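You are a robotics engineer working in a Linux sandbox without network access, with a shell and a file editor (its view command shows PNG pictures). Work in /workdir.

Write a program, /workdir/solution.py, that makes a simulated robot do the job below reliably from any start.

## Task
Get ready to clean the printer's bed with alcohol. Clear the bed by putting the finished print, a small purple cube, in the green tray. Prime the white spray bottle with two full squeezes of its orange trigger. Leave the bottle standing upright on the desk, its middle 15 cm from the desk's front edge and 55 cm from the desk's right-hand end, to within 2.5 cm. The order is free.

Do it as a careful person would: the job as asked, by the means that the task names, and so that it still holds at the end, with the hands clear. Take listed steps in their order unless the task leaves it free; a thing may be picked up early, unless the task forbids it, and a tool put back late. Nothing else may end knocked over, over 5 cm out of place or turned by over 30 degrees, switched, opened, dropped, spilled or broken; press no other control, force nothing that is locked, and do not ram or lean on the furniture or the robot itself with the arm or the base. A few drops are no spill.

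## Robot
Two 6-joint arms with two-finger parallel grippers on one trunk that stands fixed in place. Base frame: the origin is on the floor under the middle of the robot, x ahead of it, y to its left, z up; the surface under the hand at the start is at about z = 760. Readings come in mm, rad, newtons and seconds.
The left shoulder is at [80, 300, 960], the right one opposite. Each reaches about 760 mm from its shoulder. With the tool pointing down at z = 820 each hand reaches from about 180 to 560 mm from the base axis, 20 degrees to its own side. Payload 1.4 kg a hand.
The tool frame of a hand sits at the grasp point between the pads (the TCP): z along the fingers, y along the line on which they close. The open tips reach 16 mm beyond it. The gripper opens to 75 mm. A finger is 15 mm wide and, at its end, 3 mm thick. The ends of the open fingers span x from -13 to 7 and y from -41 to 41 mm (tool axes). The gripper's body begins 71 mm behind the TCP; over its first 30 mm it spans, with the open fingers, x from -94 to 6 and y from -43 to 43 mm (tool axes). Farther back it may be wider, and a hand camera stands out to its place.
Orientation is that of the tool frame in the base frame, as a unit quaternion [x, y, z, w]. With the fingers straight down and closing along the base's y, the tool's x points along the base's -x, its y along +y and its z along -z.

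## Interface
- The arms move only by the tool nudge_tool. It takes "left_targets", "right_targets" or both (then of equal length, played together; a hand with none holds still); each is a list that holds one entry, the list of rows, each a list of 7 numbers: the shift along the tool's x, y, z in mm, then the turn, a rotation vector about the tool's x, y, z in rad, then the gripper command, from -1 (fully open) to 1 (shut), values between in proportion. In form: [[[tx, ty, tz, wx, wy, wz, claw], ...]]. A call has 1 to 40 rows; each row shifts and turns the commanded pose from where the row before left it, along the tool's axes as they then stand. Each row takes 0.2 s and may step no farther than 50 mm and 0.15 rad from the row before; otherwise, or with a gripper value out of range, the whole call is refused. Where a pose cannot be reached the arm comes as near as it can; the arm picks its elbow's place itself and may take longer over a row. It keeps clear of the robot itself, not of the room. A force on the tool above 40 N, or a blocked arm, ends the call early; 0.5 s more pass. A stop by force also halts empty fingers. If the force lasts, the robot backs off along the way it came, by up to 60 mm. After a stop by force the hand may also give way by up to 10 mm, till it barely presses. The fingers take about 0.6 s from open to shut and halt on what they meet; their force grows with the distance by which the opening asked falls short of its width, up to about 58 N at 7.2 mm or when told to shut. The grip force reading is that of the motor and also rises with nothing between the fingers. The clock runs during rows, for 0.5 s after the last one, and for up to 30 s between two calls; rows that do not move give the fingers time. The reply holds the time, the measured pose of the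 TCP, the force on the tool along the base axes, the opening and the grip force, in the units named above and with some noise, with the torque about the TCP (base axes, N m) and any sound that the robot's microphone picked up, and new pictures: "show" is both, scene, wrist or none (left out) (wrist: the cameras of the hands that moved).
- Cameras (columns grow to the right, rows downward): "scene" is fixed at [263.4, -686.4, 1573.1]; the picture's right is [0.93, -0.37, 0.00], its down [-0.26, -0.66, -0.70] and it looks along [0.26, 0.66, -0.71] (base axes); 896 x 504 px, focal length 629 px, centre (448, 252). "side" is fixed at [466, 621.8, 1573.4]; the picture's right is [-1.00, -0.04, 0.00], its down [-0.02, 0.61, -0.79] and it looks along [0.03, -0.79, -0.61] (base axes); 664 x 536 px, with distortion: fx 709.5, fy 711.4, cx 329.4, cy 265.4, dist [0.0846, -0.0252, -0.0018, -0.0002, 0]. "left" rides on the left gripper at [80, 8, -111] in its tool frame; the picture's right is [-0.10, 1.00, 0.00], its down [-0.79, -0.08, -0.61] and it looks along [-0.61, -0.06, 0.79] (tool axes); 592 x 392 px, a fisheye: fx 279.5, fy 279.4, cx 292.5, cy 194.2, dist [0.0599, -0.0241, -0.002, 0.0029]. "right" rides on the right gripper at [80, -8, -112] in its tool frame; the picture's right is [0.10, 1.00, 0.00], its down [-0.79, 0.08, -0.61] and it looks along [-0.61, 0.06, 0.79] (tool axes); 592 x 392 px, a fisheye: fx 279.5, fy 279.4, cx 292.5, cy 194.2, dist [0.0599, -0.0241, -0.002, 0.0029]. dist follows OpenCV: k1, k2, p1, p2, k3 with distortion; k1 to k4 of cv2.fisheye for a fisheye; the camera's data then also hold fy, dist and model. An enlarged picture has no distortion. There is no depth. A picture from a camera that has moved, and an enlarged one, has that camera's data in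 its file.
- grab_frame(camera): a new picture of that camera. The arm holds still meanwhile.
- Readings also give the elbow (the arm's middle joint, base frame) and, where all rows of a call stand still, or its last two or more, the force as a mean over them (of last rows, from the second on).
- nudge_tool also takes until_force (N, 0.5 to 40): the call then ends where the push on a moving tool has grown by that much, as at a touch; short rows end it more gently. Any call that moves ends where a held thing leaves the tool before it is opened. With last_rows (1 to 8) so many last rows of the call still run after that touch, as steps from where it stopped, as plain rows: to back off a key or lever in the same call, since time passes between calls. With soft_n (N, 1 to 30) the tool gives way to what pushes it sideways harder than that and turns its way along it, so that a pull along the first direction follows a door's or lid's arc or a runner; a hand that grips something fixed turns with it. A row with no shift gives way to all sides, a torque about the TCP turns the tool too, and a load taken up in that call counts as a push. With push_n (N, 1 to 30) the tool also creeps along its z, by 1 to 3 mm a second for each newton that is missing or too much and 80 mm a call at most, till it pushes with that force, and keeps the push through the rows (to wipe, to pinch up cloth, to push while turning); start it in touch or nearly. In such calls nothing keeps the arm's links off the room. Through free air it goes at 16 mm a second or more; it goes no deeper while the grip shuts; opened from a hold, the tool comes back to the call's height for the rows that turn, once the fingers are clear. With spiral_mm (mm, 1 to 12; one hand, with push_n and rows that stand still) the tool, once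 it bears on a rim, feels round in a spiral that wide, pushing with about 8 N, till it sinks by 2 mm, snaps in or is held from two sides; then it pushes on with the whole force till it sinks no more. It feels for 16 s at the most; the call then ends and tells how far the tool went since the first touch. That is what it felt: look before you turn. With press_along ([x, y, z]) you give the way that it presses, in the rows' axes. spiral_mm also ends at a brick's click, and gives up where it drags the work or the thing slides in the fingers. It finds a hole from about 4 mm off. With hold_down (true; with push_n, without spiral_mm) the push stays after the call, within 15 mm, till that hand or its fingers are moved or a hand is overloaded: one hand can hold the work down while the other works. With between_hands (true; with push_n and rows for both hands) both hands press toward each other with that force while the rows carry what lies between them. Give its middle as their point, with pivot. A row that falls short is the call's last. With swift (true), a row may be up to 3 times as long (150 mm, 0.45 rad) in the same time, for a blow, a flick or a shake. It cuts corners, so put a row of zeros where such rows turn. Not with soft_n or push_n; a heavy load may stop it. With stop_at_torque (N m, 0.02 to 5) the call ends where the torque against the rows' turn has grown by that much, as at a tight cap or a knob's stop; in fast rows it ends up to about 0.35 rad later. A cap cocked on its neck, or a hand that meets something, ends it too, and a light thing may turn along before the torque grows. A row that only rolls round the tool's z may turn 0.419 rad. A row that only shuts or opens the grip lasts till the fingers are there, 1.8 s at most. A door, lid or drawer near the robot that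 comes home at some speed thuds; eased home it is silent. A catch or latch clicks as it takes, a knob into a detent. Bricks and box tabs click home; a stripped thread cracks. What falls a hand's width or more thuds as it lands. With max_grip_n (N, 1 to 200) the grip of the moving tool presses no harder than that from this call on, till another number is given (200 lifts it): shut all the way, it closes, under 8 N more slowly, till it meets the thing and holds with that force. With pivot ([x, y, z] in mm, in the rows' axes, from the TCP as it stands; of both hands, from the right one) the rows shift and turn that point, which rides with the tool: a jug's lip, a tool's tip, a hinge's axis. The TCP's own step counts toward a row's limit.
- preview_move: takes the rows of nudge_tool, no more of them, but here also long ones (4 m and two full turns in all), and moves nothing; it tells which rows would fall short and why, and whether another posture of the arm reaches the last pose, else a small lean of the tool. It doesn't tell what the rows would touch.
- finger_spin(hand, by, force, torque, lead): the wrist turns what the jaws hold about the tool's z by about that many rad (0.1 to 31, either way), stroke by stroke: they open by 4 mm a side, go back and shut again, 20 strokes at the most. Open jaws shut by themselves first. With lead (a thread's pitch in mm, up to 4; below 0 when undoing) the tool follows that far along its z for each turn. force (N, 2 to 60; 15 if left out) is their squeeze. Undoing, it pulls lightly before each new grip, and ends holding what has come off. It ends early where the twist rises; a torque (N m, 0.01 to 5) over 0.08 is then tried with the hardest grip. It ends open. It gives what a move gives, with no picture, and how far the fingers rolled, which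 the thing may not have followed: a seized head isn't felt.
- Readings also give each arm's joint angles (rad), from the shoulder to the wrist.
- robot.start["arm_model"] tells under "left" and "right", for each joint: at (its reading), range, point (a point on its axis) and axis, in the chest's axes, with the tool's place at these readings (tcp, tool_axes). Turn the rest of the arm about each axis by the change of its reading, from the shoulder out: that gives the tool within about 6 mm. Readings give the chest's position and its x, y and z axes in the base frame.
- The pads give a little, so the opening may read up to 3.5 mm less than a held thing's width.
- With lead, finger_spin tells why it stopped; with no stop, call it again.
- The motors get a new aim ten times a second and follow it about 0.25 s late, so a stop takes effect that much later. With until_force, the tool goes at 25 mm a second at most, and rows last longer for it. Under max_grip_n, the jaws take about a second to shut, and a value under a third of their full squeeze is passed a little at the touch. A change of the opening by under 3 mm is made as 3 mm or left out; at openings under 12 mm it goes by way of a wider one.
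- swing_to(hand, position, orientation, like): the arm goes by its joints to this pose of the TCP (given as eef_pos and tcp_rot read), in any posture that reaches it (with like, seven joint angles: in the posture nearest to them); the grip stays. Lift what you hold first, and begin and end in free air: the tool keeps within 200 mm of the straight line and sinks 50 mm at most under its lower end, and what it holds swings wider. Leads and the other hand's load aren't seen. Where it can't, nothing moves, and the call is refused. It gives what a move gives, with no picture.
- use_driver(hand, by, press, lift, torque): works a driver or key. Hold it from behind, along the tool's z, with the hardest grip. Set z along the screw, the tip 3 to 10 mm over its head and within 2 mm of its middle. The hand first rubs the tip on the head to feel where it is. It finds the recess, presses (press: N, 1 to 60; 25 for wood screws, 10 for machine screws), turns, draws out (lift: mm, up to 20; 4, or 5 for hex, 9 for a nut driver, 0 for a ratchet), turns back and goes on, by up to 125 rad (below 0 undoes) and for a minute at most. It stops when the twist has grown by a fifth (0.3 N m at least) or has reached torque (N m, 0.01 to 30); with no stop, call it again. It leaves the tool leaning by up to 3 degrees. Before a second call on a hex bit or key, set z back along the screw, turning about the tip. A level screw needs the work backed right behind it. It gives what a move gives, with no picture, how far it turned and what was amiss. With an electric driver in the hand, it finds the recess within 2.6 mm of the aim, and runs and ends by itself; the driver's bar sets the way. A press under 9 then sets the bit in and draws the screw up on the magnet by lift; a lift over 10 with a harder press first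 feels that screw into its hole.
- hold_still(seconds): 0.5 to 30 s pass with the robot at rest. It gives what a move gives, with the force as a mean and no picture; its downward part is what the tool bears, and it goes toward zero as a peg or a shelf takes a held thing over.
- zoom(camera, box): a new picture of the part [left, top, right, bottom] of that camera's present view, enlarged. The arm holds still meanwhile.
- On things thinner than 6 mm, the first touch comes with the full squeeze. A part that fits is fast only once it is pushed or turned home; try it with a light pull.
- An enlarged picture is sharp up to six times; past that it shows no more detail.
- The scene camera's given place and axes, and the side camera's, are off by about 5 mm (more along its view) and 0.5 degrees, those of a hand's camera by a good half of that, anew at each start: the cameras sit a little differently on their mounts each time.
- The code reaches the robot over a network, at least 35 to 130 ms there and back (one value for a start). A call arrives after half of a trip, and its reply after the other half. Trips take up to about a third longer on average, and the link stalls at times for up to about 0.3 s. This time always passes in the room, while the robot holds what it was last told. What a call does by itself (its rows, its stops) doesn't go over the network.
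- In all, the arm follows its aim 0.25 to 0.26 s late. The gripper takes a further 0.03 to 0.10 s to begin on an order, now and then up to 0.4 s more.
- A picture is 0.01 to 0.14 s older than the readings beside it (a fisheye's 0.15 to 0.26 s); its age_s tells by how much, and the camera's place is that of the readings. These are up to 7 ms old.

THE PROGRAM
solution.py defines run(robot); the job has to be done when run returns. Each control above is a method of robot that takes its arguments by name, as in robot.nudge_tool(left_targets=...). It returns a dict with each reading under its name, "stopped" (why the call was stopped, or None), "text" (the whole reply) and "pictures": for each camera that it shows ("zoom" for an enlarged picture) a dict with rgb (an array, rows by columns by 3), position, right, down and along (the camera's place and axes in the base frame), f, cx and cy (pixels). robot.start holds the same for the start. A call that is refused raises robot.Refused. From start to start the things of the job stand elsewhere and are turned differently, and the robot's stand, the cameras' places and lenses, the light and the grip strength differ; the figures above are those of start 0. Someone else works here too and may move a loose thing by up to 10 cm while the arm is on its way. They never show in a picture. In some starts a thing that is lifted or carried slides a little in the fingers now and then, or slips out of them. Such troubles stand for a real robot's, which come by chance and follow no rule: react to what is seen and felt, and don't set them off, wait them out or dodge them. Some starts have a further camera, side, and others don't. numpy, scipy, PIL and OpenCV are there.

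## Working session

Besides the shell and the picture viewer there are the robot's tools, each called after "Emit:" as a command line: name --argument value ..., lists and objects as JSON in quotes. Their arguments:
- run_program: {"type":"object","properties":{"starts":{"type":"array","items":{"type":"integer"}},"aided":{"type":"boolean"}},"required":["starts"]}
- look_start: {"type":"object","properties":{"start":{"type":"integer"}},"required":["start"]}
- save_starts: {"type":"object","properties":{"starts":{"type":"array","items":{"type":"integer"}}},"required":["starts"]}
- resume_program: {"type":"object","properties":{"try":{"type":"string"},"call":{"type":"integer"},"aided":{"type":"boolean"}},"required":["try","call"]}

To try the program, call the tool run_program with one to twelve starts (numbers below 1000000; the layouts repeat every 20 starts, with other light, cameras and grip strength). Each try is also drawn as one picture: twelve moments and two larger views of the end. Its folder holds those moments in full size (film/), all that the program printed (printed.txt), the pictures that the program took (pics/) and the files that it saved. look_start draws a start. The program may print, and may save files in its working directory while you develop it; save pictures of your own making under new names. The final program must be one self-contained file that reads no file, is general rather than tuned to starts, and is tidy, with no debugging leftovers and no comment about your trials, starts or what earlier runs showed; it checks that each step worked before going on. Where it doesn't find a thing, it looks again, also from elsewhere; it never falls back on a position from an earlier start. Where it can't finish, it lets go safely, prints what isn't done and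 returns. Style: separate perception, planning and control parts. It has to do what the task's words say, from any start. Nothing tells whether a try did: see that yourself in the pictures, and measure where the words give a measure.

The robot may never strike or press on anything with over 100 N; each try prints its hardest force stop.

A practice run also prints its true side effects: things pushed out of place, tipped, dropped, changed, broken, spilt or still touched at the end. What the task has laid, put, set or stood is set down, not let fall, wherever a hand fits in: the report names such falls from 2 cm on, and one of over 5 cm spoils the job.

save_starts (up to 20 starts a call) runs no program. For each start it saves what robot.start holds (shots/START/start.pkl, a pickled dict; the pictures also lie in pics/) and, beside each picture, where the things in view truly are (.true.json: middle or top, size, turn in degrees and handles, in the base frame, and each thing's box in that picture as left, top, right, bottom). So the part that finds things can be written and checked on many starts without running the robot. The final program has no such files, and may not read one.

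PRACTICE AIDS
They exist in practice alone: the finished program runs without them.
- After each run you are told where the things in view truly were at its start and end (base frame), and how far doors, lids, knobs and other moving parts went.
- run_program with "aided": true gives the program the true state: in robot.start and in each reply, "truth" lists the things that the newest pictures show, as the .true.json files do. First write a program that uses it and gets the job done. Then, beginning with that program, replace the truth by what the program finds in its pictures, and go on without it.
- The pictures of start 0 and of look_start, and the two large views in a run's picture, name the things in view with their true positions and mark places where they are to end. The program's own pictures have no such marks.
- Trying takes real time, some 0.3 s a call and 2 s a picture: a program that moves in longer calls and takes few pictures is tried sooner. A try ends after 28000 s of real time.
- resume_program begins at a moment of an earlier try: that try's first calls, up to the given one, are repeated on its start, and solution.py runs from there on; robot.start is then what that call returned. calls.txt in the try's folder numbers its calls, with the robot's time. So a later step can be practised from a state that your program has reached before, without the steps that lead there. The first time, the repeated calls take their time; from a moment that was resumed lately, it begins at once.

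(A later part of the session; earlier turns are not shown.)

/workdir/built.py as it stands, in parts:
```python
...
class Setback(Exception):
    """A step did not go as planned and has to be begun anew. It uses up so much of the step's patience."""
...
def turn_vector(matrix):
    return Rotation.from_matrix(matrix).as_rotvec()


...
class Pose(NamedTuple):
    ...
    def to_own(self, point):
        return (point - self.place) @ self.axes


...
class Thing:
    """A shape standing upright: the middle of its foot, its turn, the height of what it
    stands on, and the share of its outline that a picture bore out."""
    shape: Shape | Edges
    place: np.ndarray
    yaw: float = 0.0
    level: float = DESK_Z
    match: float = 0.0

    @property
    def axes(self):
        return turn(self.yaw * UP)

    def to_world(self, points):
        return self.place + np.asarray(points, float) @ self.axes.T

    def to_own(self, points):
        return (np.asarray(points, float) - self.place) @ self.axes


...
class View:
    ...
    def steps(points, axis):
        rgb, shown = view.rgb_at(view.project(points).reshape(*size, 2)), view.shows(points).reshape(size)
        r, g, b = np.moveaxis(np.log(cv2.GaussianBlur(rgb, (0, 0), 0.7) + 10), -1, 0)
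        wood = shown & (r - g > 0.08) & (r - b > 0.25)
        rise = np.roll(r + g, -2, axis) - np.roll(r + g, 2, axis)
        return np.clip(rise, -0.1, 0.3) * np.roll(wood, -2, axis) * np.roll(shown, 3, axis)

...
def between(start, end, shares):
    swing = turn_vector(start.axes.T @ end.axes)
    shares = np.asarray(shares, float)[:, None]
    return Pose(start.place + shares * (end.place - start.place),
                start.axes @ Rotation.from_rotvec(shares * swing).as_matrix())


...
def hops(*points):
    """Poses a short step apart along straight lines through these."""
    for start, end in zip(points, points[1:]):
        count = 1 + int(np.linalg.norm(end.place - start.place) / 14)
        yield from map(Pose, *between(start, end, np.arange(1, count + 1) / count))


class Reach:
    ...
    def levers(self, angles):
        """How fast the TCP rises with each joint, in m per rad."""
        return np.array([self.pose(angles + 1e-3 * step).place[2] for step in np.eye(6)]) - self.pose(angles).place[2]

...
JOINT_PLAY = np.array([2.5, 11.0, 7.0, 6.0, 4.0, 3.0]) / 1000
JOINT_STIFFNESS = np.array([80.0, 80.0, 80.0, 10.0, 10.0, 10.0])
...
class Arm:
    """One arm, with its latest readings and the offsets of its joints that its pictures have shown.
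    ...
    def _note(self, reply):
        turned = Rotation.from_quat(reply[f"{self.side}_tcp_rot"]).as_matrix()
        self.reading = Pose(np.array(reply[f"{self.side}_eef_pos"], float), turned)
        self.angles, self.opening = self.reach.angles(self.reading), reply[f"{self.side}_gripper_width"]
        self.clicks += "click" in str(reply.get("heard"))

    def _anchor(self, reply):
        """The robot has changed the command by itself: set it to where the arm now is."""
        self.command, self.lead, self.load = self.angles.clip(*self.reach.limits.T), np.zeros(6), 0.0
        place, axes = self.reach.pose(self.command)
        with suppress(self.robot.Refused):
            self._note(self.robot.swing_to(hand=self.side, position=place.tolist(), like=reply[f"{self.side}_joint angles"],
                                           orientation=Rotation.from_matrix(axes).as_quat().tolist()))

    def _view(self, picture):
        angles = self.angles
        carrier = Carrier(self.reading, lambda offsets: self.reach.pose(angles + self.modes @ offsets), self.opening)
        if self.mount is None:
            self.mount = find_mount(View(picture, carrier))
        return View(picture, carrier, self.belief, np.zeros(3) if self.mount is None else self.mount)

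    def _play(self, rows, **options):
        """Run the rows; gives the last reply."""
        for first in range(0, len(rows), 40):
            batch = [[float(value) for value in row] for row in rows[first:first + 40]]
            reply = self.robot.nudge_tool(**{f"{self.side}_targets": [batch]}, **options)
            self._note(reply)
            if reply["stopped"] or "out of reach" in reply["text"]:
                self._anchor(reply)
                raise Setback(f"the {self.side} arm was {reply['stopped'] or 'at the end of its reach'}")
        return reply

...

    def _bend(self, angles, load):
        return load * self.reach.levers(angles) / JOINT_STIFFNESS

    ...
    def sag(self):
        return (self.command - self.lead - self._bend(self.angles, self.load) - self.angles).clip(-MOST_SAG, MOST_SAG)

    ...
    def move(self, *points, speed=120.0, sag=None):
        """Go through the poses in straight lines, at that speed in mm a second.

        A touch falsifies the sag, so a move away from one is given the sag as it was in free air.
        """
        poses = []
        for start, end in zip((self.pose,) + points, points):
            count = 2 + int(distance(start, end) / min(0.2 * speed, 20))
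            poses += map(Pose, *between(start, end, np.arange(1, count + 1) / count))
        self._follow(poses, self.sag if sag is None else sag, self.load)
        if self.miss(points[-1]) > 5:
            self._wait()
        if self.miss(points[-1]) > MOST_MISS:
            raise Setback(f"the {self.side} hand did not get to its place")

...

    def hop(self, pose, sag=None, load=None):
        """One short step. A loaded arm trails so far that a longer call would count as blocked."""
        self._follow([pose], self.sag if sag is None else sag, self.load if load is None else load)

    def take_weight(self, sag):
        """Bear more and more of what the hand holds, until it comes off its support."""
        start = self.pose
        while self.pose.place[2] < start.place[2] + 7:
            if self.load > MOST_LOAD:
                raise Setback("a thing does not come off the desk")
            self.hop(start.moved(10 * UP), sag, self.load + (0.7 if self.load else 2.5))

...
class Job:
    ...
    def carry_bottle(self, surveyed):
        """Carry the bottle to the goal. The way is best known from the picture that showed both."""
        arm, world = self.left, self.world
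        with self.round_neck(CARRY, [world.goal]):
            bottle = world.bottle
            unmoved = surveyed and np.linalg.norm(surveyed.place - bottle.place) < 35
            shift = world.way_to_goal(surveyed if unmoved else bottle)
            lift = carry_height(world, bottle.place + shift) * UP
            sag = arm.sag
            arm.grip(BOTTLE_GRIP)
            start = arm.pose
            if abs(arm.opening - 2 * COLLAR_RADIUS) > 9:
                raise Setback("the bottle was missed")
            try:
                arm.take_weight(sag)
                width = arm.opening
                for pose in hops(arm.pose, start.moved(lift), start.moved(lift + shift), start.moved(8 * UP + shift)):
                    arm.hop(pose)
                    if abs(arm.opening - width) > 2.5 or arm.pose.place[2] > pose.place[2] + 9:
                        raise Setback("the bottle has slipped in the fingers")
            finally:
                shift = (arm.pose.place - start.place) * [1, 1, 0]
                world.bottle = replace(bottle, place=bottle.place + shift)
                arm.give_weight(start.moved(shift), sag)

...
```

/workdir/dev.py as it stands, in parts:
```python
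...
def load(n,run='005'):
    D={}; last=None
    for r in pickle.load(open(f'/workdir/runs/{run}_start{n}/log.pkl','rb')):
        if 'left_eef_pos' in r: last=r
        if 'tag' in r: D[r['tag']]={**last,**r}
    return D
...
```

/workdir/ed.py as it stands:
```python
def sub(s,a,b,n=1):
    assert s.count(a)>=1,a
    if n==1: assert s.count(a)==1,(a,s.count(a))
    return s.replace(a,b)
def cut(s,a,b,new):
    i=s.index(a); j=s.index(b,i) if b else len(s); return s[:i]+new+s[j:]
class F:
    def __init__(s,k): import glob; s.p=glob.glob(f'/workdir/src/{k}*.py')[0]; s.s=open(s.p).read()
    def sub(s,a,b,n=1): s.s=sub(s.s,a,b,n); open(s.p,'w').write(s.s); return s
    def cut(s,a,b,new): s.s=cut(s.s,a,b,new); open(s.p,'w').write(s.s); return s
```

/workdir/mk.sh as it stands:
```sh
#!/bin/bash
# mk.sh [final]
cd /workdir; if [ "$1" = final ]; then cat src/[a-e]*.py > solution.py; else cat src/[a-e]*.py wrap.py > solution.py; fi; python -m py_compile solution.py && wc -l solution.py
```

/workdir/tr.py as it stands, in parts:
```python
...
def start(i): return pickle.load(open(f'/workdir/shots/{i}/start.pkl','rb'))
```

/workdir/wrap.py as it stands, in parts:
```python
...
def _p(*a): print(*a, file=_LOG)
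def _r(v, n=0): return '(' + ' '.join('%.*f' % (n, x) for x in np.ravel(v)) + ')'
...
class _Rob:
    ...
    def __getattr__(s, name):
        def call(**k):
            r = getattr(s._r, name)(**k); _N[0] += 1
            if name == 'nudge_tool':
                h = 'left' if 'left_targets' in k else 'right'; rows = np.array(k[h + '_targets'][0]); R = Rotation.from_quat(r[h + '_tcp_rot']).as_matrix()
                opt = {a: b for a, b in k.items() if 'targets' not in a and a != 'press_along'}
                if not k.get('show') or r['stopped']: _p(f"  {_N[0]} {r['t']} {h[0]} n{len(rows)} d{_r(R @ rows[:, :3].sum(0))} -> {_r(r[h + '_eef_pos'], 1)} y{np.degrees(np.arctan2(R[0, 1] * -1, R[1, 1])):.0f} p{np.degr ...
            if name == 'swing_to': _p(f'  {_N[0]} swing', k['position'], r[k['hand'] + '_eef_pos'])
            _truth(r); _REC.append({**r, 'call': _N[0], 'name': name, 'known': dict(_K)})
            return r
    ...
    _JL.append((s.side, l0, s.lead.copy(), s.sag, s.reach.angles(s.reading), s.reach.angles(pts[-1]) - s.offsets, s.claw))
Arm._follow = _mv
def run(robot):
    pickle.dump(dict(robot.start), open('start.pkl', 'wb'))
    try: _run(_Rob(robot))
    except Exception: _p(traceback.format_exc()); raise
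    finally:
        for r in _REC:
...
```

Emit:
resume_program --try "019_start33" --call 77

```text
start 33: the program ran to its end; ended at 206 s after 83 calls; force stops 0; side effects: spray is still touched; picture: runs/021_start33/film.png
truly, at the start (base frame, mm): test cube middle [667.0, -142.0, 918.0], turned -150.0 degrees; finished parts tray middle [484.0, -304.0, 775.0], turned -138.0 degrees; alcohol spray trigger middle [636.0, 100.0, 940.0], turned to -0.0 degrees (shut 0.0, open 20.0); alcohol spray middle [636.0, 131.0, 872.0], turned 90.0 degrees; oak desk middle [796.0, 395.0, 380.0], turned -90.0 degrees; printed bracket middle [446.0, -275.0, 782.0], turned -126.0 degrees; test cube middle [505.0, -280.0, 774.0], turned -121.0 degrees; printed gear middle [473.0, -377.0, 767.0], turned -98.0 degrees; printed bracket middle [493.0, -227.0, 782.0], turned -138.0 degrees; test cube middle [536.0, -260.0, 774.0], turned -138.0 degrees; printed gear middle [542.0, -327.0, 767.0], turned -118.0 degrees; printed gear middle [573.0, -293.0, 767.0], turned -138.0 degrees; front right levelling wheel middle [680.0, -285.0, 875.0], turned to -0.0 degrees (shut -1080.0, open 1080.0); printed bracket middle [695.0, 290.0, 778.0], turned -66.0 degrees; front left levelling wheel middle [680.0, -113.0, 875.0], turned to -0.0 degrees (shut -1080.0, open 1080.0); test cube middle [710.0, 408.0, 770.0], turned -39.0 degrees
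truly, at the end (base frame, mm): test cube middle [418.0, -326.0, 774.0], turned -136.0 degrees; finished parts tray middle [484.0, -304.0, 775.0], turned -138.0 degrees; alcohol spray trigger middle [627.0, 92.0, 940.0], turned to -0.0 degrees (shut 0.0, open 20.0); alcohol spray middle [632.0, 122.0, 872.0], turned 81.0 degrees; oak desk middle [796.0, 395.0, 380.0], turned -90.0 degrees; printed bracket middle [695.0, 290.0, 778.0], turned -66.0 degrees; menu knob middle [779.0, -50.0, 865.0], turned to 0.0 degrees (shut 0.0, open 280.0); front left levelling wheel middle [680.0, -113.0, 875.0], turned to 0.0 degrees (shut -1080.0, open 1080.0); light bar switch middle [792.0, -32.0, 803.0], turned to 13.0 degrees (shut -13.0, open 13.0); printer power switch middle [832.0, -32.0, 803.0], turned to 13.0 degrees (shut -13.0, open 13.0); printed bracket middle [446.0, -275.0, 782.0], turned -126.0 degrees; printed bracket middle [493.0, -227.0, 782.0], turned -138.0 degrees; left hot end fan middle [777.0, 0.0, 1130.0], turned to 0.0 degrees (shut 0.0, open 360.0); failed print middle [790.0, 345.0, 767.0], turned -90.0 degrees; test cube middle [505.0, -280.0, 774.0], turned -121.0 degrees; test cube middle [710.0, 408.0, 770.0], turned -39.0 degrees
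truly, parts that move: alcohol spray trigger turns from 0 (shut) to 20 (open) degrees: -0 at the start, -0 to -0 on the way, -0 at the end; front right levelling wheel turns from -1080 (shut) to 1080 (open) degrees: -0 at the start, -0 to -0 on the way, -0 at the end; front left levelling wheel turns from -1080 (shut) to 1080 (open) degrees: -0 at the start, -0 to -0 on the way, 0 at the end; menu knob turns from 0 (shut) to 280 (open) degrees: 0 at the start, 0 to 0 on the way, 0 at the end; light bar switch turns from -13 (shut) to 13 (open) degrees: 13 at the start, 13 to 13 on the way, 13 at the end; printer power switch turns from -13 (shut) to 13 (open) degrees: 13 at the start, 13 to 13 on the way, 13 at the end; left hot end fan turns from 0 (shut) to 360 (open) degrees: 0 at the start, 0 to 0 on the way, 0 at the end; left print head slides from 0 (shut) to 290 (open) mm: -0 at the start, -0 to -0 on the way, -0 at the end
```

```bash
cd /workdir && tail -n +2 $(ls -d runs/021*)/dbg.txt | cut -c1-400
```

```text
swing 5
    swing L2.5 dt 1.6 F[3.3, -2.3, -10.6] None dz 2.8 lead 45 w 31.2
    swing L3.2 dt 0.9 F[1.5, 0.3, -4.6] None dz 3.0 lead 53 w 31.2
    swing L3.9 dt 0.8 F[-0.4, -0.1, -7.3] None dz 3.6 lead 64 w 31.2
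    swing L4.6 dt 0.8 F[-0.9, -0.3, -7.6] None dz 3.9 lead 72 w 31.2
    swing L5.0 dt 0.8 F[0.3, 0.0, -8.5] None dz 4.6 lead 76 w 31.2
    swing L5.0 dt 0.8 F[-1.4, 0.1, -8.7] None dz 5.4 lead 76 w 31.2
    swing L5.0 dt 0.9 F[-1.6, 0.0, -0.2] None dz 5.0 lead 54 w 31.2
    swing L5.0 dt 0.9 F[-1.7, 1.5, -7.4] None dz 4.3 lead 77 w 31.2
    swing L5.0 dt 0.8 F[-1.8, 1.0, 0.2] None dz 8.0 lead 51 w 31.2
    swing L5.0 dt 0.8 F[0.5, 1.1, -11.1] None dz 6.3 lead 75 w 31.2
    swing L5.0 dt 0.9 F[3.0, -1.1, -5.7] None dz 7.3 lead 52 w 31.2
    swing L5.0 dt 0.8 F[3.4, -1.0, -10.9] None dz 4.7 lead 76 w 31.2
    swing L5.0 dt 0.9 F[-0.5, 0.7, -0.8] None dz 5.8 lead 53 w 31.2
    swing L4.0 dt 0.8 F[-0.8, 0.8, 0.9] None dz 1.0 lead 39 w 31.2
    swing L2.0 dt 0.8 F[-4.7, 0.1, 2.2] None dz 0.2 lead 22 w 31.2
    swing L0.0 dt 0.9 F[-1.1, 0.6, -1.9] None dz 0.4 lead 8 w 31.2
swing 6.5
    swing L2.5 dt 0.8 F[0.3, -0.6, -9.3] None dz 2.8 lead 45 w 31.2
    swing L3.2 dt 0.8 F[0.3, -0.5, -6.1] None dz 3.1 lead 53 w 31.2
    swing L3.9 dt 0.9 F[-0.1, -0.2, -9.6] None dz 3.7 lead 64 w 31.2
    swing L4.6 dt 0.8 F[0.3, -0.1, -7.7] None dz 4.1 lead 72 w 31.2
    swing L5.3 dt 1.1 F[1.3, 0.4, -6.7] None dz 6.6 lead 78 w 31.2
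    swing L6.0 dt 0.8 F[3.6, -1.1, -10.7] None dz 9.1 lead 81 w 31.2
    swing L6.5 dt 0.8 F[-0.5, 0.3, -6.6] None dz 13.0 lead 83 w 31.2
    swing L6.5 dt 0.8 F[-1.8, 0.7, -7.4] None dz 17.5 lead 81 w 31.2
    swing L6.5 dt 0.9 F[0.4, -0.2, -2.6] None dz 21.3 lead 56 w 31.2
    swing L6.5 dt 0.8 F[0.5, -0.4, -7.8] None dz 19.6 lead 79 w 31.2
    swing L6.5 dt 0.9 F[-1.3, 0.4, -1.7] None dz 19.6 lead 54 w 31.2
    swing L6.5 dt 0.8 F[3.7, -2.1, -9.2] None dz 18.7 lead 74 w 31.2
    swing L6.5 dt 0.8 F[-1.2, 0.5, -1.5] None dz 18.1 lead 56 w 31.2
    swing L4.0 dt 0.9 F[-1.9, 0.4, -0.5] None dz 1.2 lead 39 w 31.2
    swing L2.0 dt 0.8 F[-5.4, 2.2, 1.6] None dz 0.2 lead 22 w 31.2
    swing L0.0 dt 0.8 F[-4.1, 0.8, -0.1] None dz -0.6 lead 2 w 31.2
plain
    swing L2.5 dt 0.9 F[3.5, -0.9, -8.6] None dz 2.4 lead 45 w 31.2
    swing L3.2 dt 0.8 F[1.3, 0.0, -7.8] None dz 3.1 lead 56 w 31.2
    swing L3.9 dt 0.8 F[4.4, -1.7, -7.0] None dz 2.8 lead 59 w 31.2
    swing L4.6 dt 0.9 F[1.5, -1.3, -8.3] None dz 3.9 lead 72 w 31.2
    swing L5.0 dt 0.8 F[2.8, -0.9, -7.6] None dz 4.3 lead 77 w 31.2
    STOP the left arm was stopped in row 1 (left hand): the arm was blocked; the commanded pose is 
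    swing L4.0 dt 3.0 F[-2.9, 2.0, -0.3] None dz 1.1 lead 45 w 31.2
    swing L2.0 dt 0.9 F[0.2, 0.0, 1.2] None dz -0.4 lead 17 w 31.2
    swing L0.0 dt 0.8 F[-3.5, 0.9, 0.0] None dz -1.0 lead 2 w 31.2
soft
    swing L2.5 dt 0.9 F[4.4, -0.5, -9.0] None dz 2.4 lead 45 w 31.2
    swing L3.2 dt 0.8 F[-0.1, -1.1, -3.9] None dz 2.2 lead 54 w 31.2
    swing L3.9 dt 0.8 F[0.1, 0.0, -9.0] None dz 3.4 lead 64 w 31.2
    swing L4.6 dt 0.8 F[-0.5, 0.4, -7.7] None dz 3.5 lead 72 w 31.2
    swing L5.0 dt 0.8 F[2.8, -0.3, -10.1] None dz 4.3 lead 76 w 31.2
    STOP the left arm was stopped in row 1 (left hand): the arm was blocked; the commanded pose is 
    swing L4.0 dt 3.0 F[-0.9, 0.0, -2.9] None dz 1.0 lead 39 w 31.2
    swing L2.0 dt 0.9 F[-1.9, -1.2, -3.2] None dz 0.7 lead 31 w 31.2
    swing L0.0 dt 0.8 F[0.2, -0.4, 1.6] None dz -1.6 lead 6 w 31.2
until
    swing L2.5 dt 0.8 F[-2.5, 1.3, -4.5] None dz 1.7 lead 46 w 31.2
    swing L3.2 dt 0.9 F[0.4, 0.3, -7.5] None dz 2.6 lead 54 w 31.2
    swing L3.9 dt 0.8 F[1.2, 0.7, -9.4] None dz 3.2 lead 64 w 31.2
    swing L4.6 dt 0.8 F[3.3, -1.2, -9.8] None dz 3.8 lead 72 w 31.2
    swing L5.0 dt 0.8 F[1.3, -0.5, -8.2] None dz 4.4 lead 76 w 31.2
    STOP the left arm was stopped in row 1 (left hand): the arm was blocked; the commanded pose is 
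    swing L4.0 dt 3.0 F[2.1, -1.2, -3.3] None dz 1.0 lead 39 w 31.2
    swing L2.0 dt 0.8 F[-1.2, 0.5, 0.3] None dz -0.2 lead 20 w 31.2
    swing L0.0 dt 0.9 F[-2.7, 0.4, 3.6] None dz -1.5 lead 2 w 31.2
swift
    swing L2.5 dt 0.8 F[4.4, -2.0, -10.0] None dz 2.3 lead 45 w 31.2
    swing L3.2 dt 0.9 F[-1.3, 0.1, -4.0] None dz 2.4 lead 54 w 30.8
    swing L3.9 dt 0.8 F[1.3, -0.4, -8.9] None dz 3.3 lead 64 w 30.8
    swing L4.6 dt 0.8 F[5.3, -1.2, -10.7] None dz 3.8 lead 72 w 30.8
    swing L5.0 dt 0.8 F[0.3, -0.3, -8.9] None dz 4.7 lead 76 w 30.8
    STOP the left arm was stopped in row 1 (left hand): the arm was blocked; the commanded pose is 
    swing L4.0 dt 3.0 F[4.5, -1.3, -4.8] None dz 1.1 lead 39 w 30.8
    swing L2.0 dt 0.9 F[1.1, 0.8, 0.5] None dz -0.7 lead 17 w 30.8
    swing L0.0 dt 0.8 F[4.0, -1.5, -1.8] None dz -0.8 lead 3 w 30.8
still
    swing L2.5 dt 0.8 F[0.8, -0.7, -9.0] None dz 2.4 lead 46 w 30.8
    swing L3.2 dt 0.8 F[2.6, -0.9, -9.9] None dz 3.1 lead 56 w 30.8
    swing L3.9 dt 0.9 F[2.8, -1.5, -9.0] None dz 3.2 lead 64 w 30.8
    swing L4.6 dt 0.8 F[1.6, 0.0, -7.5] None dz 3.5 lead 72 w 30.8
    swing L5.0 dt 0.8 F[0.9, -0.2, -9.4] None dz 4.3 lead 76 w 30.8
    STOP the left arm was stopped in row 1 (left hand): the arm was blocked; the commanded pose is 
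    swing L4.0 dt 3.0 F[4.0, -1.2, -3.3] None dz 0.9 lead 39 w 30.8
    swing L2.0 dt 0.8 F[-0.5, -0.5, 1.5] None dz -0.7 lead 17 w 30.8
    swing L0.0 dt 0.9 F[0.5, -0.4, -2.9] None dz -0.3 lead 8 w 30.8
```

```bash
cd /workdir; cat > e4.py <<'EOF'
from ed import *
d=F('d')
d.sub('''        self.clicks +=''','''        self.joints = reply[f"{self.side}_joint angles"]
        self.clicks +=''')
d.cut('    def _anchor(self, reply):','    def _view(','''    def _swing(self):
        """Send the command as a pose, not as steps."""
        place, axes = self.reach.pose(self.command)
        reply = self.robot.swing_to(hand=self.side, position=place.tolist(), like=self.joints,
                                    orientation=Rotation.from_matrix(axes).as_quat().tolist())
        self._note(reply)
        return reply

    def _give_up(self, reason):
        """The robot has not kept to the command: set it to where the arm now is, and begin the step anew."""
        self.command, self.lead, self.load = self.angles.clip(*self.reach.limits.T), np.zeros(6), 0.0
        with suppress(self.robot.Refused):
            self._swing()
        raise Setback(f"the {self.side} arm was {reason}")

''')
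d.sub('''                self._anchor(reply)
                raise Setback(f"the {self.side} arm was {reply['stopped'] or 'at the end of its reach'}")
''','''                self._give_up(reply["stopped"] or "at the end of its reach")
''')
d.cut('    def _bend(self, angles, load):','    @property\n    def offsets','''    def _bend(self, angles):
        return self.load * self.reach.levers(angles) / JOINT_STIFFNESS

    def _aim(self, angles, pose, sag):
        """Set the command that takes the joints from these angles to the pose; gives their angles there."""
        step = self.reach.angles(pose) - self.offsets - angles
        step[(np.abs(step) < 0.002 + 0.15 * JOINT_PLAY) & (step * self.lead <= 0)] = 0
        angles, self.lead = angles + step, np.where(step == 0, self.lead, JOINT_PLAY * np.sign(step))
        self.command = (angles + self.lead + sag + self._bend(angles)).clip(*self.reach.limits.T)
        return angles

    def _follow(self, poses, sag):
        """Go through the poses, while the allowance for sag changes to that given."""
        angles, rows = self.angles, []
        for pose, allowance in zip(poses, np.linspace(self.sag, sag, len(poses) + 1)[1:]):
            before = self.reach.pose(self.command)
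            angles = self._aim(angles, pose, allowance)
            after = self.reach.pose(self.command)
            shift, swing = before.to_own(after.place), turn_vector(before.axes.T @ after.axes)
            parts = 1 + int(max(np.linalg.norm(shift) / 45, np.linalg.norm(swing) / 0.14))
            stops = between(before, after, np.linspace(0, 1, parts + 1))
            rows += [[*(b - a) @ axes, *swing / parts, self.claw] for a, b, axes in zip(stops.place, stops.place[1:], stops.axes)]
        self._play(rows)

''')
d.sub('self._bend(self.angles, self.load)','self._bend(self.angles)')
d.sub('self._follow(poses, self.sag if sag is None else sag, self.load)','self._follow(poses, self.sag if sag is None else sag)')
d.cut('    def hop(self','    def take_weight','''    def hop(self, pose, sag, load):
        """One short step with a load. The arm then trails so far that rows would count as blocked."""
        self.load = load
        self._aim(self.angles, pose, sag)
        try:
            stopped = self._swing()["stopped"]
        except self.robot.Refused:
            stopped = "at the end of its reach"
        if stopped:
            self._give_up(stopped)

''')
c=F('c'); c.sub('np.linalg.norm(end.place - start.place) / 14)','np.linalg.norm(end.place - start.place) / 16)')
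e=F('e'); e.sub('arm.hop(pose)','arm.hop(pose, arm.sag, arm.load)')
s=open('wrap.py').read()
s=s.replace('''_p(f'  {_N[0]} swing', k['position'], r[k['hand'] + '_eef_pos'])''','''h = k['hand']; _p(f"  {_N[0]} {r['t']} swing", _r(k['position']), '->', _r(r[h + '_eef_pos'], 1), f"F{_r(r[h + '_wrist_force'])} w{r[h + '_gripper_width']} g{r[h + '_gripper_force']}", r['stopped'] or '', r.get('heard') or '')''')
s=s.replace("Arm._follow = _mv\n","""Arm._follow = _mv
_hop = Arm.hop
def _hp(s, pose, *a):
    _hop(s, pose, *a); _p('        miss', _r(s.pose.place - pose.place, 1), 'sag', _r(1000 * s.sag), f'L{s.load:.1f}')
Arm.hop = _hp
""")
open('wrap.py','w').write(s)
EOF
python e4.py && ./mk.sh && grep -n "_anchor" src/*.py
```

```text
1702 solution.py
```

Emit:
run_program --starts '[33,20,7,24,25]' --aided true

```text
start 33: the program ran to its end; ended at 220 s after 146 calls; force stops 0; side effects: none; picture: runs/022_start33/film.png
truly, at the start (base frame, mm): test cube middle [667.0, -142.0, 918.0], turned -150.0 degrees; finished parts tray middle [484.0, -304.0, 775.0], turned -138.0 degrees; alcohol spray trigger middle [636.0, 100.0, 940.0], turned to -0.0 degrees (shut 0.0, open 20.0); alcohol spray middle [636.0, 131.0, 872.0], turned 90.0 degrees; oak desk middle [796.0, 395.0, 380.0], turned -90.0 degrees; printed bracket middle [446.0, -275.0, 782.0], turned -126.0 degrees; test cube middle [505.0, -280.0, 774.0], turned -121.0 degrees; printed gear middle [473.0, -377.0, 767.0], turned -98.0 degrees; printed bracket middle [493.0, -227.0, 782.0], turned -138.0 degrees; test cube middle [536.0, -260.0, 774.0], turned -138.0 degrees; printed gear middle [542.0, -327.0, 767.0], turned -118.0 degrees; printed gear middle [573.0, -293.0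, 767.0], turned -138.0 degrees; front right levelling wheel middle [680.0, -285.0, 875.0], turned to -0.0 degrees (shut -1080.0, open 1080.0); printed bracket middle [695.0, 290.0, 778.0], turned -66.0 degrees; front left levelling wheel middle [680.0, -113.0, 875.0], turned to -0.0 degrees (shut -1080.0, open 1080.0); test cube middle [710.0, 408.0, 770.0], turned -39.0 degrees
truly, at the end (base frame, mm): test cube middle [420.0, -323.0, 774.0], turned -137.0 degrees; finished parts tray middle [484.0, -304.0, 775.0], turned -138.0 degrees; alcohol spray trigger middle [527.0, 8.0, 940.0], turned to -0.0 degrees (shut 0.0, open 20.0); alcohol spray middle [534.0, 38.0, 872.0], turned 78.0 degrees; oak desk middle [796.0, 395.0, 380.0], turned -90.0 degrees; printed bracket middle [446.0, -275.0, 782.0], turned -126.0 degrees; printed bracket middle [493.0, -227.0, 782.0], turned -138.0 degrees; test cube middle [505.0, -280.0, 774.0], turned -121.0 degrees; test cube middle [536.0, -260.0, 774.0], turned -138.0 degrees; printed gear middle [473.0, -377.0, 767.0], turned -98.0 degrees; printed gear middle [542.0, -327.0, 767.0], turned -118.0 degrees; printed gear middle [573.0, -293.0, 767.0], turned -138.0 degrees; front left levelling wheel middle [680.0, -113.0, 875.0], turned to -0.0 degrees (shut -1080.0, open 1080.0); front right levelling wheel middle [680.0, -285.0, 875.0], turned to -0.0 degrees (shut -1080.0, open 1080.0); build sheet middle [762.0, -199.0, 907.0], turned -90.0 degrees; print bed middle [765.0, -199.0, 896.0], slid to 110.0 (shut -50.0, open 110.0)
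truly, parts that move: alcohol spray trigger turns from 0 (shut) to 20 (open) degrees: -0 at the start, -0 to 20 on the way, -0 at the end; front right levelling wheel turns from -1080 (shut) to 1080 (open) degrees: -0 at the start, -0 to -0 on the way, -0 at the end; front left levelling wheel turns from -1080 (shut) to 1080 (open) degrees: -0 at the start, -0 to -0 on the way, -0 at the end; print bed slides from -50 (shut) to 110 (open) mm: 110 at the start, 110 to 110 on the way, 110 at the end; menu knob turns from 0 (shut) to 280 (open) degrees: 0 at the start, 0 to 0 on the way, 0 at the end; rear left levelling wheel turns from -1080 (shut) to 1080 (open) degrees: 0 at the start, 0 to 0 on the way, -0 at the end; left hot end fan turns from 0 (shut) to 360 (open) degrees: 0 at the start, 0 to 0 on the way, 0 at the end; light bar switch turns from -13 (shut) to 13 (open) degrees: 13 at the start, 13 to 13 on the way, 13 at the end
Setback: the cube has moved as the hand came near.
Setback: the bottle has slipped in the fingers.
The job is done.

start 20: the program ran to its end; ended at 200 s after 134 calls; force stops 0; side effects: none; picture: runs/022_start20/film.png
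truly, at the start (base frame, mm): test cube middle [661.0, -180.0, 918.0], turned 6.0 degrees; finished parts tray middle [531.0, -306.0, 775.0], turned -169.0 degrees; alcohol spray trigger middle [682.0, 42.0, 940.0], turned to -0.0 degrees (shut 0.0, open 20.0); alcohol spray middle [682.0, 73.0, 872.0], turned 90.0 degrees; oak desk middle [796.0, 395.0, 380.0], turned -90.0 degrees; printed gear middle [484.0, -363.0, 767.0], turned -129.0 degrees; printed bracket middle [514.0, -261.0, 782.0], turned -157.0 degrees; test cube middle [562.0, -296.0, 774.0], turned -152.0 degrees; printed gear middle [569.0, -356.0, 767.0], turned -149.0 degrees; printed bracket middle [579.0, -245.0, 782.0], turned -169.0 degrees; test cube middle [598.0, -296.0, 774.0], turned -169.0 degrees; printed gear middle [612.0, -344.0, 767.0], turned -169.0 degrees; front right levelling wheel middle [680.0, -285.0, 875.0], turned to -0.0 degrees (shut -1080.0, open 1080.0); printed bracket middle [695.0, 290.0, 778.0], turned -66.0 degrees; front left levelling wheel middle [680.0, -113.0, 875.0], turned to -0.0 degrees (shut -1080.0, open 1080.0); test cube middle [710.0, 408.0, 770.0], turned -39.0 degrees
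truly, at the end (base frame, mm): test cube middle [466.0, -297.0, 774.0], turned 14.0 degrees; finished parts tray middle [531.0, -306.0, 775.0], turned -169.0 degrees; alcohol spray trigger middle [519.0, 10.0, 940.0], turned to -0.0 degrees (shut 0.0, open 20.0); alcohol spray middle [525.0, 40.0, 872.0], turned 79.0 degrees; oak desk middle [796.0, 395.0, 380.0], turned -90.0 degrees; printed bracket middle [515.0, -261.0, 782.0], turned -157.0 degrees; printed gear middle [484.0, -363.0, 767.0], turned -129.0 degrees; test cube middle [562.0, -296.0, 774.0], turned -152.0 degrees; printed bracket middle [579.0, -245.0, 782.0], turned -169.0 degrees; test cube middle [599.0, -296.0, 774.0], turned -169.0 degrees; front left levelling wheel middle [680.0, -113.0, 875.0], turned to -0.0 degrees (shut -1080.0, open 1080.0); printed gear middle [569.0, -356.0, 767.0], turned -149.0 degrees; front right levelling wheel middle [680.0, -285.0, 875.0], turned to -0.0 degrees (shut -1080.0, open 1080.0); printed gear middle [613.0, -344.0, 767.0], turned -169.0 degrees; build sheet middle [762.0, -199.0, 907.0], turned -90.0 degrees; print bed middle [765.0, -199.0, 896.0], slid to 110.0 (shut -50.0, open 110.0)
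truly, parts that move: alcohol spray trigger turns from 0 (shut) to 20 (open) degrees: -0 at the start, -0 to 20 on the way, -0 at the end; front right levelling wheel turns from -1080 (shut) to 1080 (open) degrees: -0 at the start, -0 to -0 on the way, -0 at the end; front left levelling wheel turns from -1080 (shut) to 1080 (open) degrees: -0 at the start, -0 to -0 on the way, -0 at the end; print bed slides from -50 (shut) to 110 (open) mm: 110 at the start, 110 to 110 on the way, 110 at the end; menu knob turns from 0 (shut) to 280 (open) degrees: 0 at the start, 0 to 0 on the way, 0 at the end; rear left levelling wheel turns from -1080 (shut) to 1080 (open) degrees: -0 at the start, -0 to -0 on the way, -0 at the end; left hot end fan turns from 0 (shut) to 360 (open) degrees: 0 at the start, 0 to 0 on the way, 0 at the end; left print head slides from 0 (shut) to 290 (open) mm: -0 at the start, -0 to -0 on the way, -0 at the end
Setback: the cube has moved as the hand came near.
Setback: the right hand did not get to its place.
The job is done.

start 7: the program ran to its end; ended at 198 s after 135 calls; force stops 0; side effects: none; picture: runs/022_start7/film.png
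truly, at the start (base frame, mm): test cube middle [621.0, -213.0, 918.0], turned 126.0 degrees; finished parts tray middle [520.0, -205.0, 775.0], turned -22.0 degrees; alcohol spray trigger middle [486.0, 56.0, 940.0], turned to -0.0 degrees (shut 0.0, open 20.0); alcohol spray middle [486.0, 87.0, 872.0], turned 90.0 degrees; oak desk middle [746.0, 345.0, 380.0], turned -90.0 degrees; printed bracket middle [447.0, -230.0, 782.0], turned -22.0 degrees; printed bracket middle [510.0, -252.0, 782.0], turned -10.0 degrees; test cube middle [458.0, -177.0, 774.0], turned -22.0 degrees; test cube middle [489.0, -197.0, 774.0], turned -5.0 degrees; printed gear middle [472.0, -129.0, 767.0], turned -22.0 degrees; printed gear middle [515.0, -143.0, 767.0], turned -2.0 degrees; front right levelling wheel middle [630.0, -335.0, 875.0], turned to -0.0 degrees (shut -1080.0, open 1080.0); printed gear middle [590.0, -183.0, 767.0], turned 18.0 degrees; front left levelling wheel middle [630.0, -163.0, 875.0], turned to -0.0 degrees (shut -1080.0, open 1080.0); printed bracket middle [645.0, 240.0, 778.0], turned -66.0 degrees; test cube middle [660.0, 358.0, 770.0], turned -39.0 degrees
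truly, at the end (base frame, mm): test cube middle [539.0, -194.0, 774.0], turned 87.0 degrees; finished parts tray middle [520.0, -205.0, 775.0], turned -22.0 degrees; alcohol spray trigger middle [476.0, -44.0, 940.0], turned to -0.0 degrees (shut 0.0, open 20.0); alcohol spray middle [478.0, -14.0, 872.0], turned 85.0 degrees; oak desk middle [746.0, 345.0, 380.0], turned -90.0 degrees; printed bracket middle [447.0, -230.0, 782.0], turned -22.0 degrees; test cube middle [458.0, -177.0, 774.0], turned -22.0 degrees; test cube middle [489.0, -197.0, 774.0], turned -5.0 degrees; printed bracket middle [510.0, -252.0, 782.0], turned -10.0 degrees; printed gear middle [472.0, -129.0, 767.0], turned -22.0 degrees; printed gear middle [515.0, -143.0, 767.0], turned -2.0 degrees; front left levelling wheel middle [630.0, -163.0, 875.0], turned to -0.0 degrees (shut -1080.0, open 1080.0); front right levelling wheel middle [630.0, -335.0, 875.0], turned to -0.0 degrees (shut -1080.0, open 1080.0); printed gear middle [590.0, -183.0, 767.0], turned 18.0 degrees; printed bracket middle [645.0, 240.0, 778.0], turned -66.0 degrees; build sheet middle [712.0, -249.0, 907.0], turned -90.0 degrees
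truly, parts that move: alcohol spray trigger turns from 0 (shut) to 20 (open) degrees: -0 at the start, -0 to 20 on the way, -0 at the end; front right levelling wheel turns from -1080 (shut) to 1080 (open) degrees: -0 at the start, -0 to -0 on the way, -0 at the end; front left levelling wheel turns from -1080 (shut) to 1080 (open) degrees: -0 at the start, -0 to -0 on the way, -0 at the end; print bed slides from -50 (shut) to 110 (open) mm: 110 at the start, 110 to 110 on the way, 110 at the end; printer start button slides from 0 (shut) to 2 (open) mm: -0 at the start, -0 to -0 on the way, -0 at the end; menu knob turns from 0 (shut) to 280 (open) degrees: 0 at the start, 0 to 0 on the way, 0 at the end; light bar switch turns from -13 (shut) to 13 (open) degrees: 13 at the start, 13 to 13 on the way, 13 at the end; left hot end fan turns from 0 (shut) to 360 (open) degrees: 0 at the start, 0 to 0 on the way, 0 at the end
The job is done.

start 24: the program ran to its end; ended at 206 s after 145 calls; force stops 0; side effects: none; picture: runs/022_start24/film.png
truly, at the start (base frame, mm): test cube middle [725.0, -143.0, 918.0], turned -166.0 degrees; finished parts tray middle [542.0, -238.0, 775.0], turned 153.0 degrees; alcohol spray trigger middle [570.0, 175.0, 940.0], turned to -0.0 degrees (shut 0.0, open 20.0); alcohol spray middle [570.0, 206.0, 872.0], turned 90.0 degrees; oak desk middle [846.0, 395.0, 380.0], turned -90.0 degrees; printed gear middle [470.0, -255.0, 767.0], turned -167.0 degrees; printed gear middle [542.0, -301.0, 767.0], turned 173.0 degrees; test cube middle [572.0, -249.0, 774.0], turned 170.0 degrees; printed gear middle [584.0, -317.0, 767.0], turned 153.0 degrees; printed bracket middle [556.0, -192.0, 782.0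], turned 165.0 degrees; test cube middle [601.0, -271.0, 774.0], turned 153.0 degrees; printed bracket middle [617.0, -218.0, 782.0], turned 153.0 degrees; front right levelling wheel middle [730.0, -285.0, 875.0], turned to -0.0 degrees (shut -1080.0, open 1080.0); printed bracket middle [745.0, 290.0, 778.0], turned -66.0 degrees; front left levelling wheel middle [730.0, -113.0, 875.0], turned to -0.0 degrees (shut -1080.0, open 1080.0); test cube middle [760.0, 408.0, 770.0], turned -39.0 degrees
truly, at the end (base frame, mm): test cube middle [502.0, -188.0, 774.0], turned 158.0 degrees; finished parts tray middle [542.0, -238.0, 775.0], turned 153.0 degrees; alcohol spray trigger middle [576.0, -1.0, 940.0], turned to -0.0 degrees (shut 0.0, open 20.0); alcohol spray middle [580.0, 30.0, 872.0], turned 81.0 degrees; oak desk middle [846.0, 395.0, 380.0], turned -90.0 degrees; printed gear middle [470.0, -255.0, 767.0], turned -167.0 degrees; printed bracket middle [556.0, -192.0, 782.0], turned 165.0 degrees; test cube middle [572.0, -249.0, 774.0], turned 170.0 degrees; printed gear middle [542.0, -301.0, 767.0], turned 173.0 degrees; test cube middle [601.0, -271.0, 774.0], turned 153.0 degrees; printed bracket middle [617.0, -218.0, 782.0], turned 153.0 degrees; printed gear middle [584.0, -317.0, 767.0], turned 153.0 degrees; front left levelling wheel middle [730.0, -113.0, 875.0], turned to -0.0 degrees (shut -1080.0, open 1080.0); front right levelling wheel middle [730.0, -285.0, 875.0], turned to -0.0 degrees (shut -1080.0, open 1080.0); build sheet middle [812.0, -199.0, 907.0], turned -90.0 degrees; print bed middle [815.0, -199.0, 896.0], slid to 110.0 (shut -50.0, open 110.0)
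truly, parts that move: alcohol spray trigger turns from 0 (shut) to 20 (open) degrees: -0 at the start, -0 to 20 on the way, -0 at the end; front right levelling wheel turns from -1080 (shut) to 1080 (open) degrees: -0 at the start, -0 to -0 on the way, -0 at the end; front left levelling wheel turns from -1080 (shut) to 1080 (open) degrees: -0 at the start, -0 to -0 on the way, -0 at the end; print bed slides from -50 (shut) to 110 (open) mm: 110 at the start, 110 to 110 on the way, 110 at the end; printer start button slides from 0 (shut) to 2 (open) mm: -0 at the start, -0 to -0 on the way, -0 at the end; menu knob turns from 0 (shut) to 280 (open) degrees: 0 at the start, 0 to 0 on the way, 0 at the end; rear left levelling wheel turns from -1080 (shut) to 1080 (open) degrees: -0 at the start, -0 to -0 on the way, -0 at the end; light bar switch turns from -13 (shut) to 13 (open) degrees: 13 at the start, 13 to 13 on the way, 13 at the end
Setback: the left arm was at the end of its reach.
The job is done.

start 25: the program ran to its end; ended at 185 s after 120 calls; force stops 0; side effects: none; picture: runs/022_start25/film.png
truly, at the start (base frame, mm): test cube middle [693.0, -172.0, 918.0], turned 63.0 degrees; finished parts tray middle [527.0, -271.0, 775.0], turned 21.0 degrees; alcohol spray trigger middle [467.0, 129.0, 940.0], turned to -0.0 degrees (shut 0.0, open 20.0); alcohol spray middle [467.0, 160.0, 872.0], turned 90.0 degrees; oak desk middle [796.0, 395.0, 380.0], turned -90.0 degrees; test cube middle [462.0, -292.0, 774.0], turned 21.0 degrees; printed gear middle [440.0, -248.0, 767.0], turned 21.0 degrees; printed bracket middle [491.0, -339.0, 782.0], turned 21.0 degrees; test cube middle [498.0, -286.0, 774.0], turned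 38.0 degrees; printed gear middle [481.0, -228.0, 767.0], turned 41.0 degrees; printed bracket middle [551.0, -312.0, 782.0], turned 33.0 degrees; printed gear middle [564.0, -207.0, 767.0], turned 61.0 degrees; front right levelling wheel middle [680.0, -285.0, 875.0], turned to -0.0 degrees (shut -1080.0, open 1080.0); printed bracket middle [695.0, 290.0, 778.0], turned -66.0 degrees; front left levelling wheel middle [680.0, -113.0, 875.0], turned to -0.0 degrees (shut -1080.0, open 1080.0); test cube middle [710.0, 408.0, 770.0], turned -39.0 degrees
truly, at the end (base frame, mm): test cube middle [530.0, -262.0, 774.0], turned 121.0 degrees; finished parts tray middle [527.0, -271.0, 775.0], turned 21.0 degrees; alcohol spray trigger middle [527.0, 6.0, 940.0], turned to -0.0 degrees (shut 0.0, open 20.0); alcohol spray middle [529.0, 37.0, 872.0], turned 86.0 degrees; oak desk middle [796.0, 395.0, 380.0], turned -90.0 degrees; printed gear middle [440.0, -248.0, 767.0], turned 21.0 degrees; printed gear middle [481.0, -228.0, 767.0], turned 41.0 degrees; test cube middle [462.0, -292.0, 774.0], turned 21.0 degrees; test cube middle [498.0, -286.0, 774.0], turned 38.0 degrees; printed bracket middle [491.0, -339.0, 782.0], turned 21.0 degrees; printed gear middle [564.0, -207.0, 767.0], turned 61.0 degrees; printed bracket middle [551.0, -312.0, 782.0], turned 33.0 degrees; front left levelling wheel middle [680.0, -113.0, 875.0], turned to -0.0 degrees (shut -1080.0, open 1080.0); front right levelling wheel middle [680.0, -285.0, 875.0], turned to -0.0 degrees (shut -1080.0, open 1080.0); build sheet middle [762.0, -199.0, 907.0], turned -90.0 degrees; print bed middle [765.0, -199.0, 896.0], slid to 110.0 (shut -50.0, open 110.0)
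truly, parts that move: alcohol spray trigger turns from 0 (shut) to 20 (open) degrees: -0 at the start, -0 to 20 on the way, -0 at the end; front right levelling wheel turns from -1080 (shut) to 1080 (open) degrees: -0 at the start, -0 to -0 on the way, -0 at the end; front left levelling wheel turns from -1080 (shut) to 1080 (open) degrees: -0 at the start, -0 to -0 on the way, -0 at the end; print bed slides from -50 (shut) to 110 (open) mm: 110 at the start, 110 to 110 on the way, 110 at the end; light bar switch turns from -13 (shut) to 13 (open) degrees: 13 at the start, 13 to 13 on the way, 13 at the end; left hot end fan turns from 0 (shut) to 360 (open) degrees: 0 at the start, 0 to 0 on the way, 0 at the end; printer power switch turns from -13 (shut) to 13 (open) degrees: 13 at the start, 13 to 13 on the way, 13 at the end; left print head slides from 0 (shut) to 290 (open) mm: -0 at the start, -0 to -0 on the way, -0 at the end
Setback: the cube has moved as the hand came near.
The job is done.
```

```bash
cd /workdir && ls runs | tail -12 && wc -l src/*.py && for r in 022_start20 022_start24 022_start33; do echo "##### $r"; grep -n "== \|SETB\|GOAL" runs/$r/dbg.txt | cut -c1-170; done
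```

```text
019_start20
019_start22
019_start33
019_start37
019_start7
020_start33
021_start33
022_start20
022_start24
022_start25
022_start33
022_start7
  266 src/a_head.py
  493 src/b_percep.py
  342 src/c_plan.py
  186 src/d_control.py
  312 src/e_job.py
 1599 total
##### 022_start20
3:== raise_hands
8:== get_bearings
9:== overview
17:    [4] survey bottle(691 87 760) y268 m0.90 err(9 5 0) y-2 GOAL miss seen (158.2 37.0) true (152.0 35.5)
18:== clear_bed
20:== inspect_tray
27:== inspect_cube
28:== search
37:== pick_cube
46:!! SETBACK pick_cube the cube has moved as the hand came near
47:!! SETBACK clear_bed the cube has moved as the hand came near
48:== clear_bed
50:== inspect_tray
57:== inspect_cube
58:== search
66:!! SETBACK inspect_cube the right hand did not get to its place
67:!! SETBACK clear_bed the right hand did not get to its place
68:== clear_bed
70:== inspect_tray
77:== inspect_cube
78:== search
87:== search
96:== pick_cube
113:== put_cube
125:== set_cube_down
136:== clear_bed
138:== inspect_tray
148:== prime_bottle
169:== squeeze
184:== squeeze
199:== place_bottle
200:== overview
210:    [90] survey bottle(687 81 760) y260 m0.87 err(9 7 0) y1 GOAL miss seen (152.1 29.5) true (146.5 27.5)
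211:== carry_bottle
296:== place_bottle
297:== overview
307:    [129] survey bottle(532 55 760) y259 m0.83 err(6 6 0) y0 GOAL miss seen (-2.5 3.8) true (-4.5 2.5)
308:== clear_bed
310:== inspect_tray
##### 022_start24
3:== raise_hands
8:== get_bearings
9:== overview
17:    [4] survey bottle(572 216 760) y269 m0.86 err(2 1 -0) y-1 GOAL miss seen (-9.3 170.2) true (-10.0 168.5)
18:== clear_bed
20:== inspect_tray
27:== inspect_cube
28:== search
36:== pick_cube
59:== put_cube
72:== set_cube_down
84:== clear_bed
86:== inspect_tray
96:== prime_bottle
118:== squeeze
134:== squeeze
149:== place_bottle
150:== overview
160:    [70] survey bottle(575 223 760) y265 m0.86 err(8 15 0) y2 GOAL miss seen (-7.0 171.2) true (-13.7 160.5)
161:== carry_bottle
219:!! SETBACK carry_bottle the left arm was at the end of its reach
220:!! SETBACK place_bottle the left arm was at the end of its reach
221:== place_bottle
222:== overview
234:    [100] survey bottle(573 220 760) y262 m0.89 err(5 15 -1) y1 GOAL miss seen (-9.1 170.2) true (-12.6 158.5)
235:== carry_bottle
329:== place_bottle
330:== overview
340:    [140] survey bottle(589 47 760) y262 m0.79 err(7 8 0) y1 GOAL miss seen (6.9 -3.6) true (0.4 -7.5)
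341:== clear_bed
343:== inspect_tray
##### 022_start33
3:== raise_hands
8:== get_bearings
9:== overview
18:    [4] survey bottle(642 135 760) y266 m0.86 err(6 -6 -0) y-4 GOAL miss seen (106.2 94.3) true (106.0 93.5)
19:== clear_bed
21:== inspect_tray
28:== inspect_cube
29:== search
38:== pick_cube
46:!! SETBACK pick_cube the cube has moved as the hand came near
47:!! SETBACK clear_bed the cube has moved as the hand came near
48:== clear_bed
50:== inspect_tray
57:== inspect_cube
58:== search
66:== pick_cube
85:== put_cube
96:== set_cube_down
107:== clear_bed
109:== inspect_tray
119:== prime_bottle
139:== squeeze
154:== squeeze
170:== place_bottle
171:== overview
181:    [75] survey bottle(642 128 760) y262 m0.85 err(8 -3 0) y-2 GOAL miss seen (103.2 84.6) true (103.3 83.5)
182:== carry_bottle
241:!! SETBACK carry_bottle the bottle has slipped in the fingers
242:!! SETBACK place_bottle the bottle has slipped in the fingers
243:== place_bottle
244:== overview
254:    [104] survey bottle(632 130 760) y258 m0.86 err(9 -3 0) y-0 GOAL miss seen (91.5 87.6) true (91.5 86.4)
255:== carry_bottle
336:== place_bottle
337:== overview
347:    [141] survey bottle(545 45 760) y258 m0.83 err(9 -3 0) y-0 GOAL miss seen (5.2 2.3) true (4.5 0.4)
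348:== clear_bed
350:== inspect_tray
```

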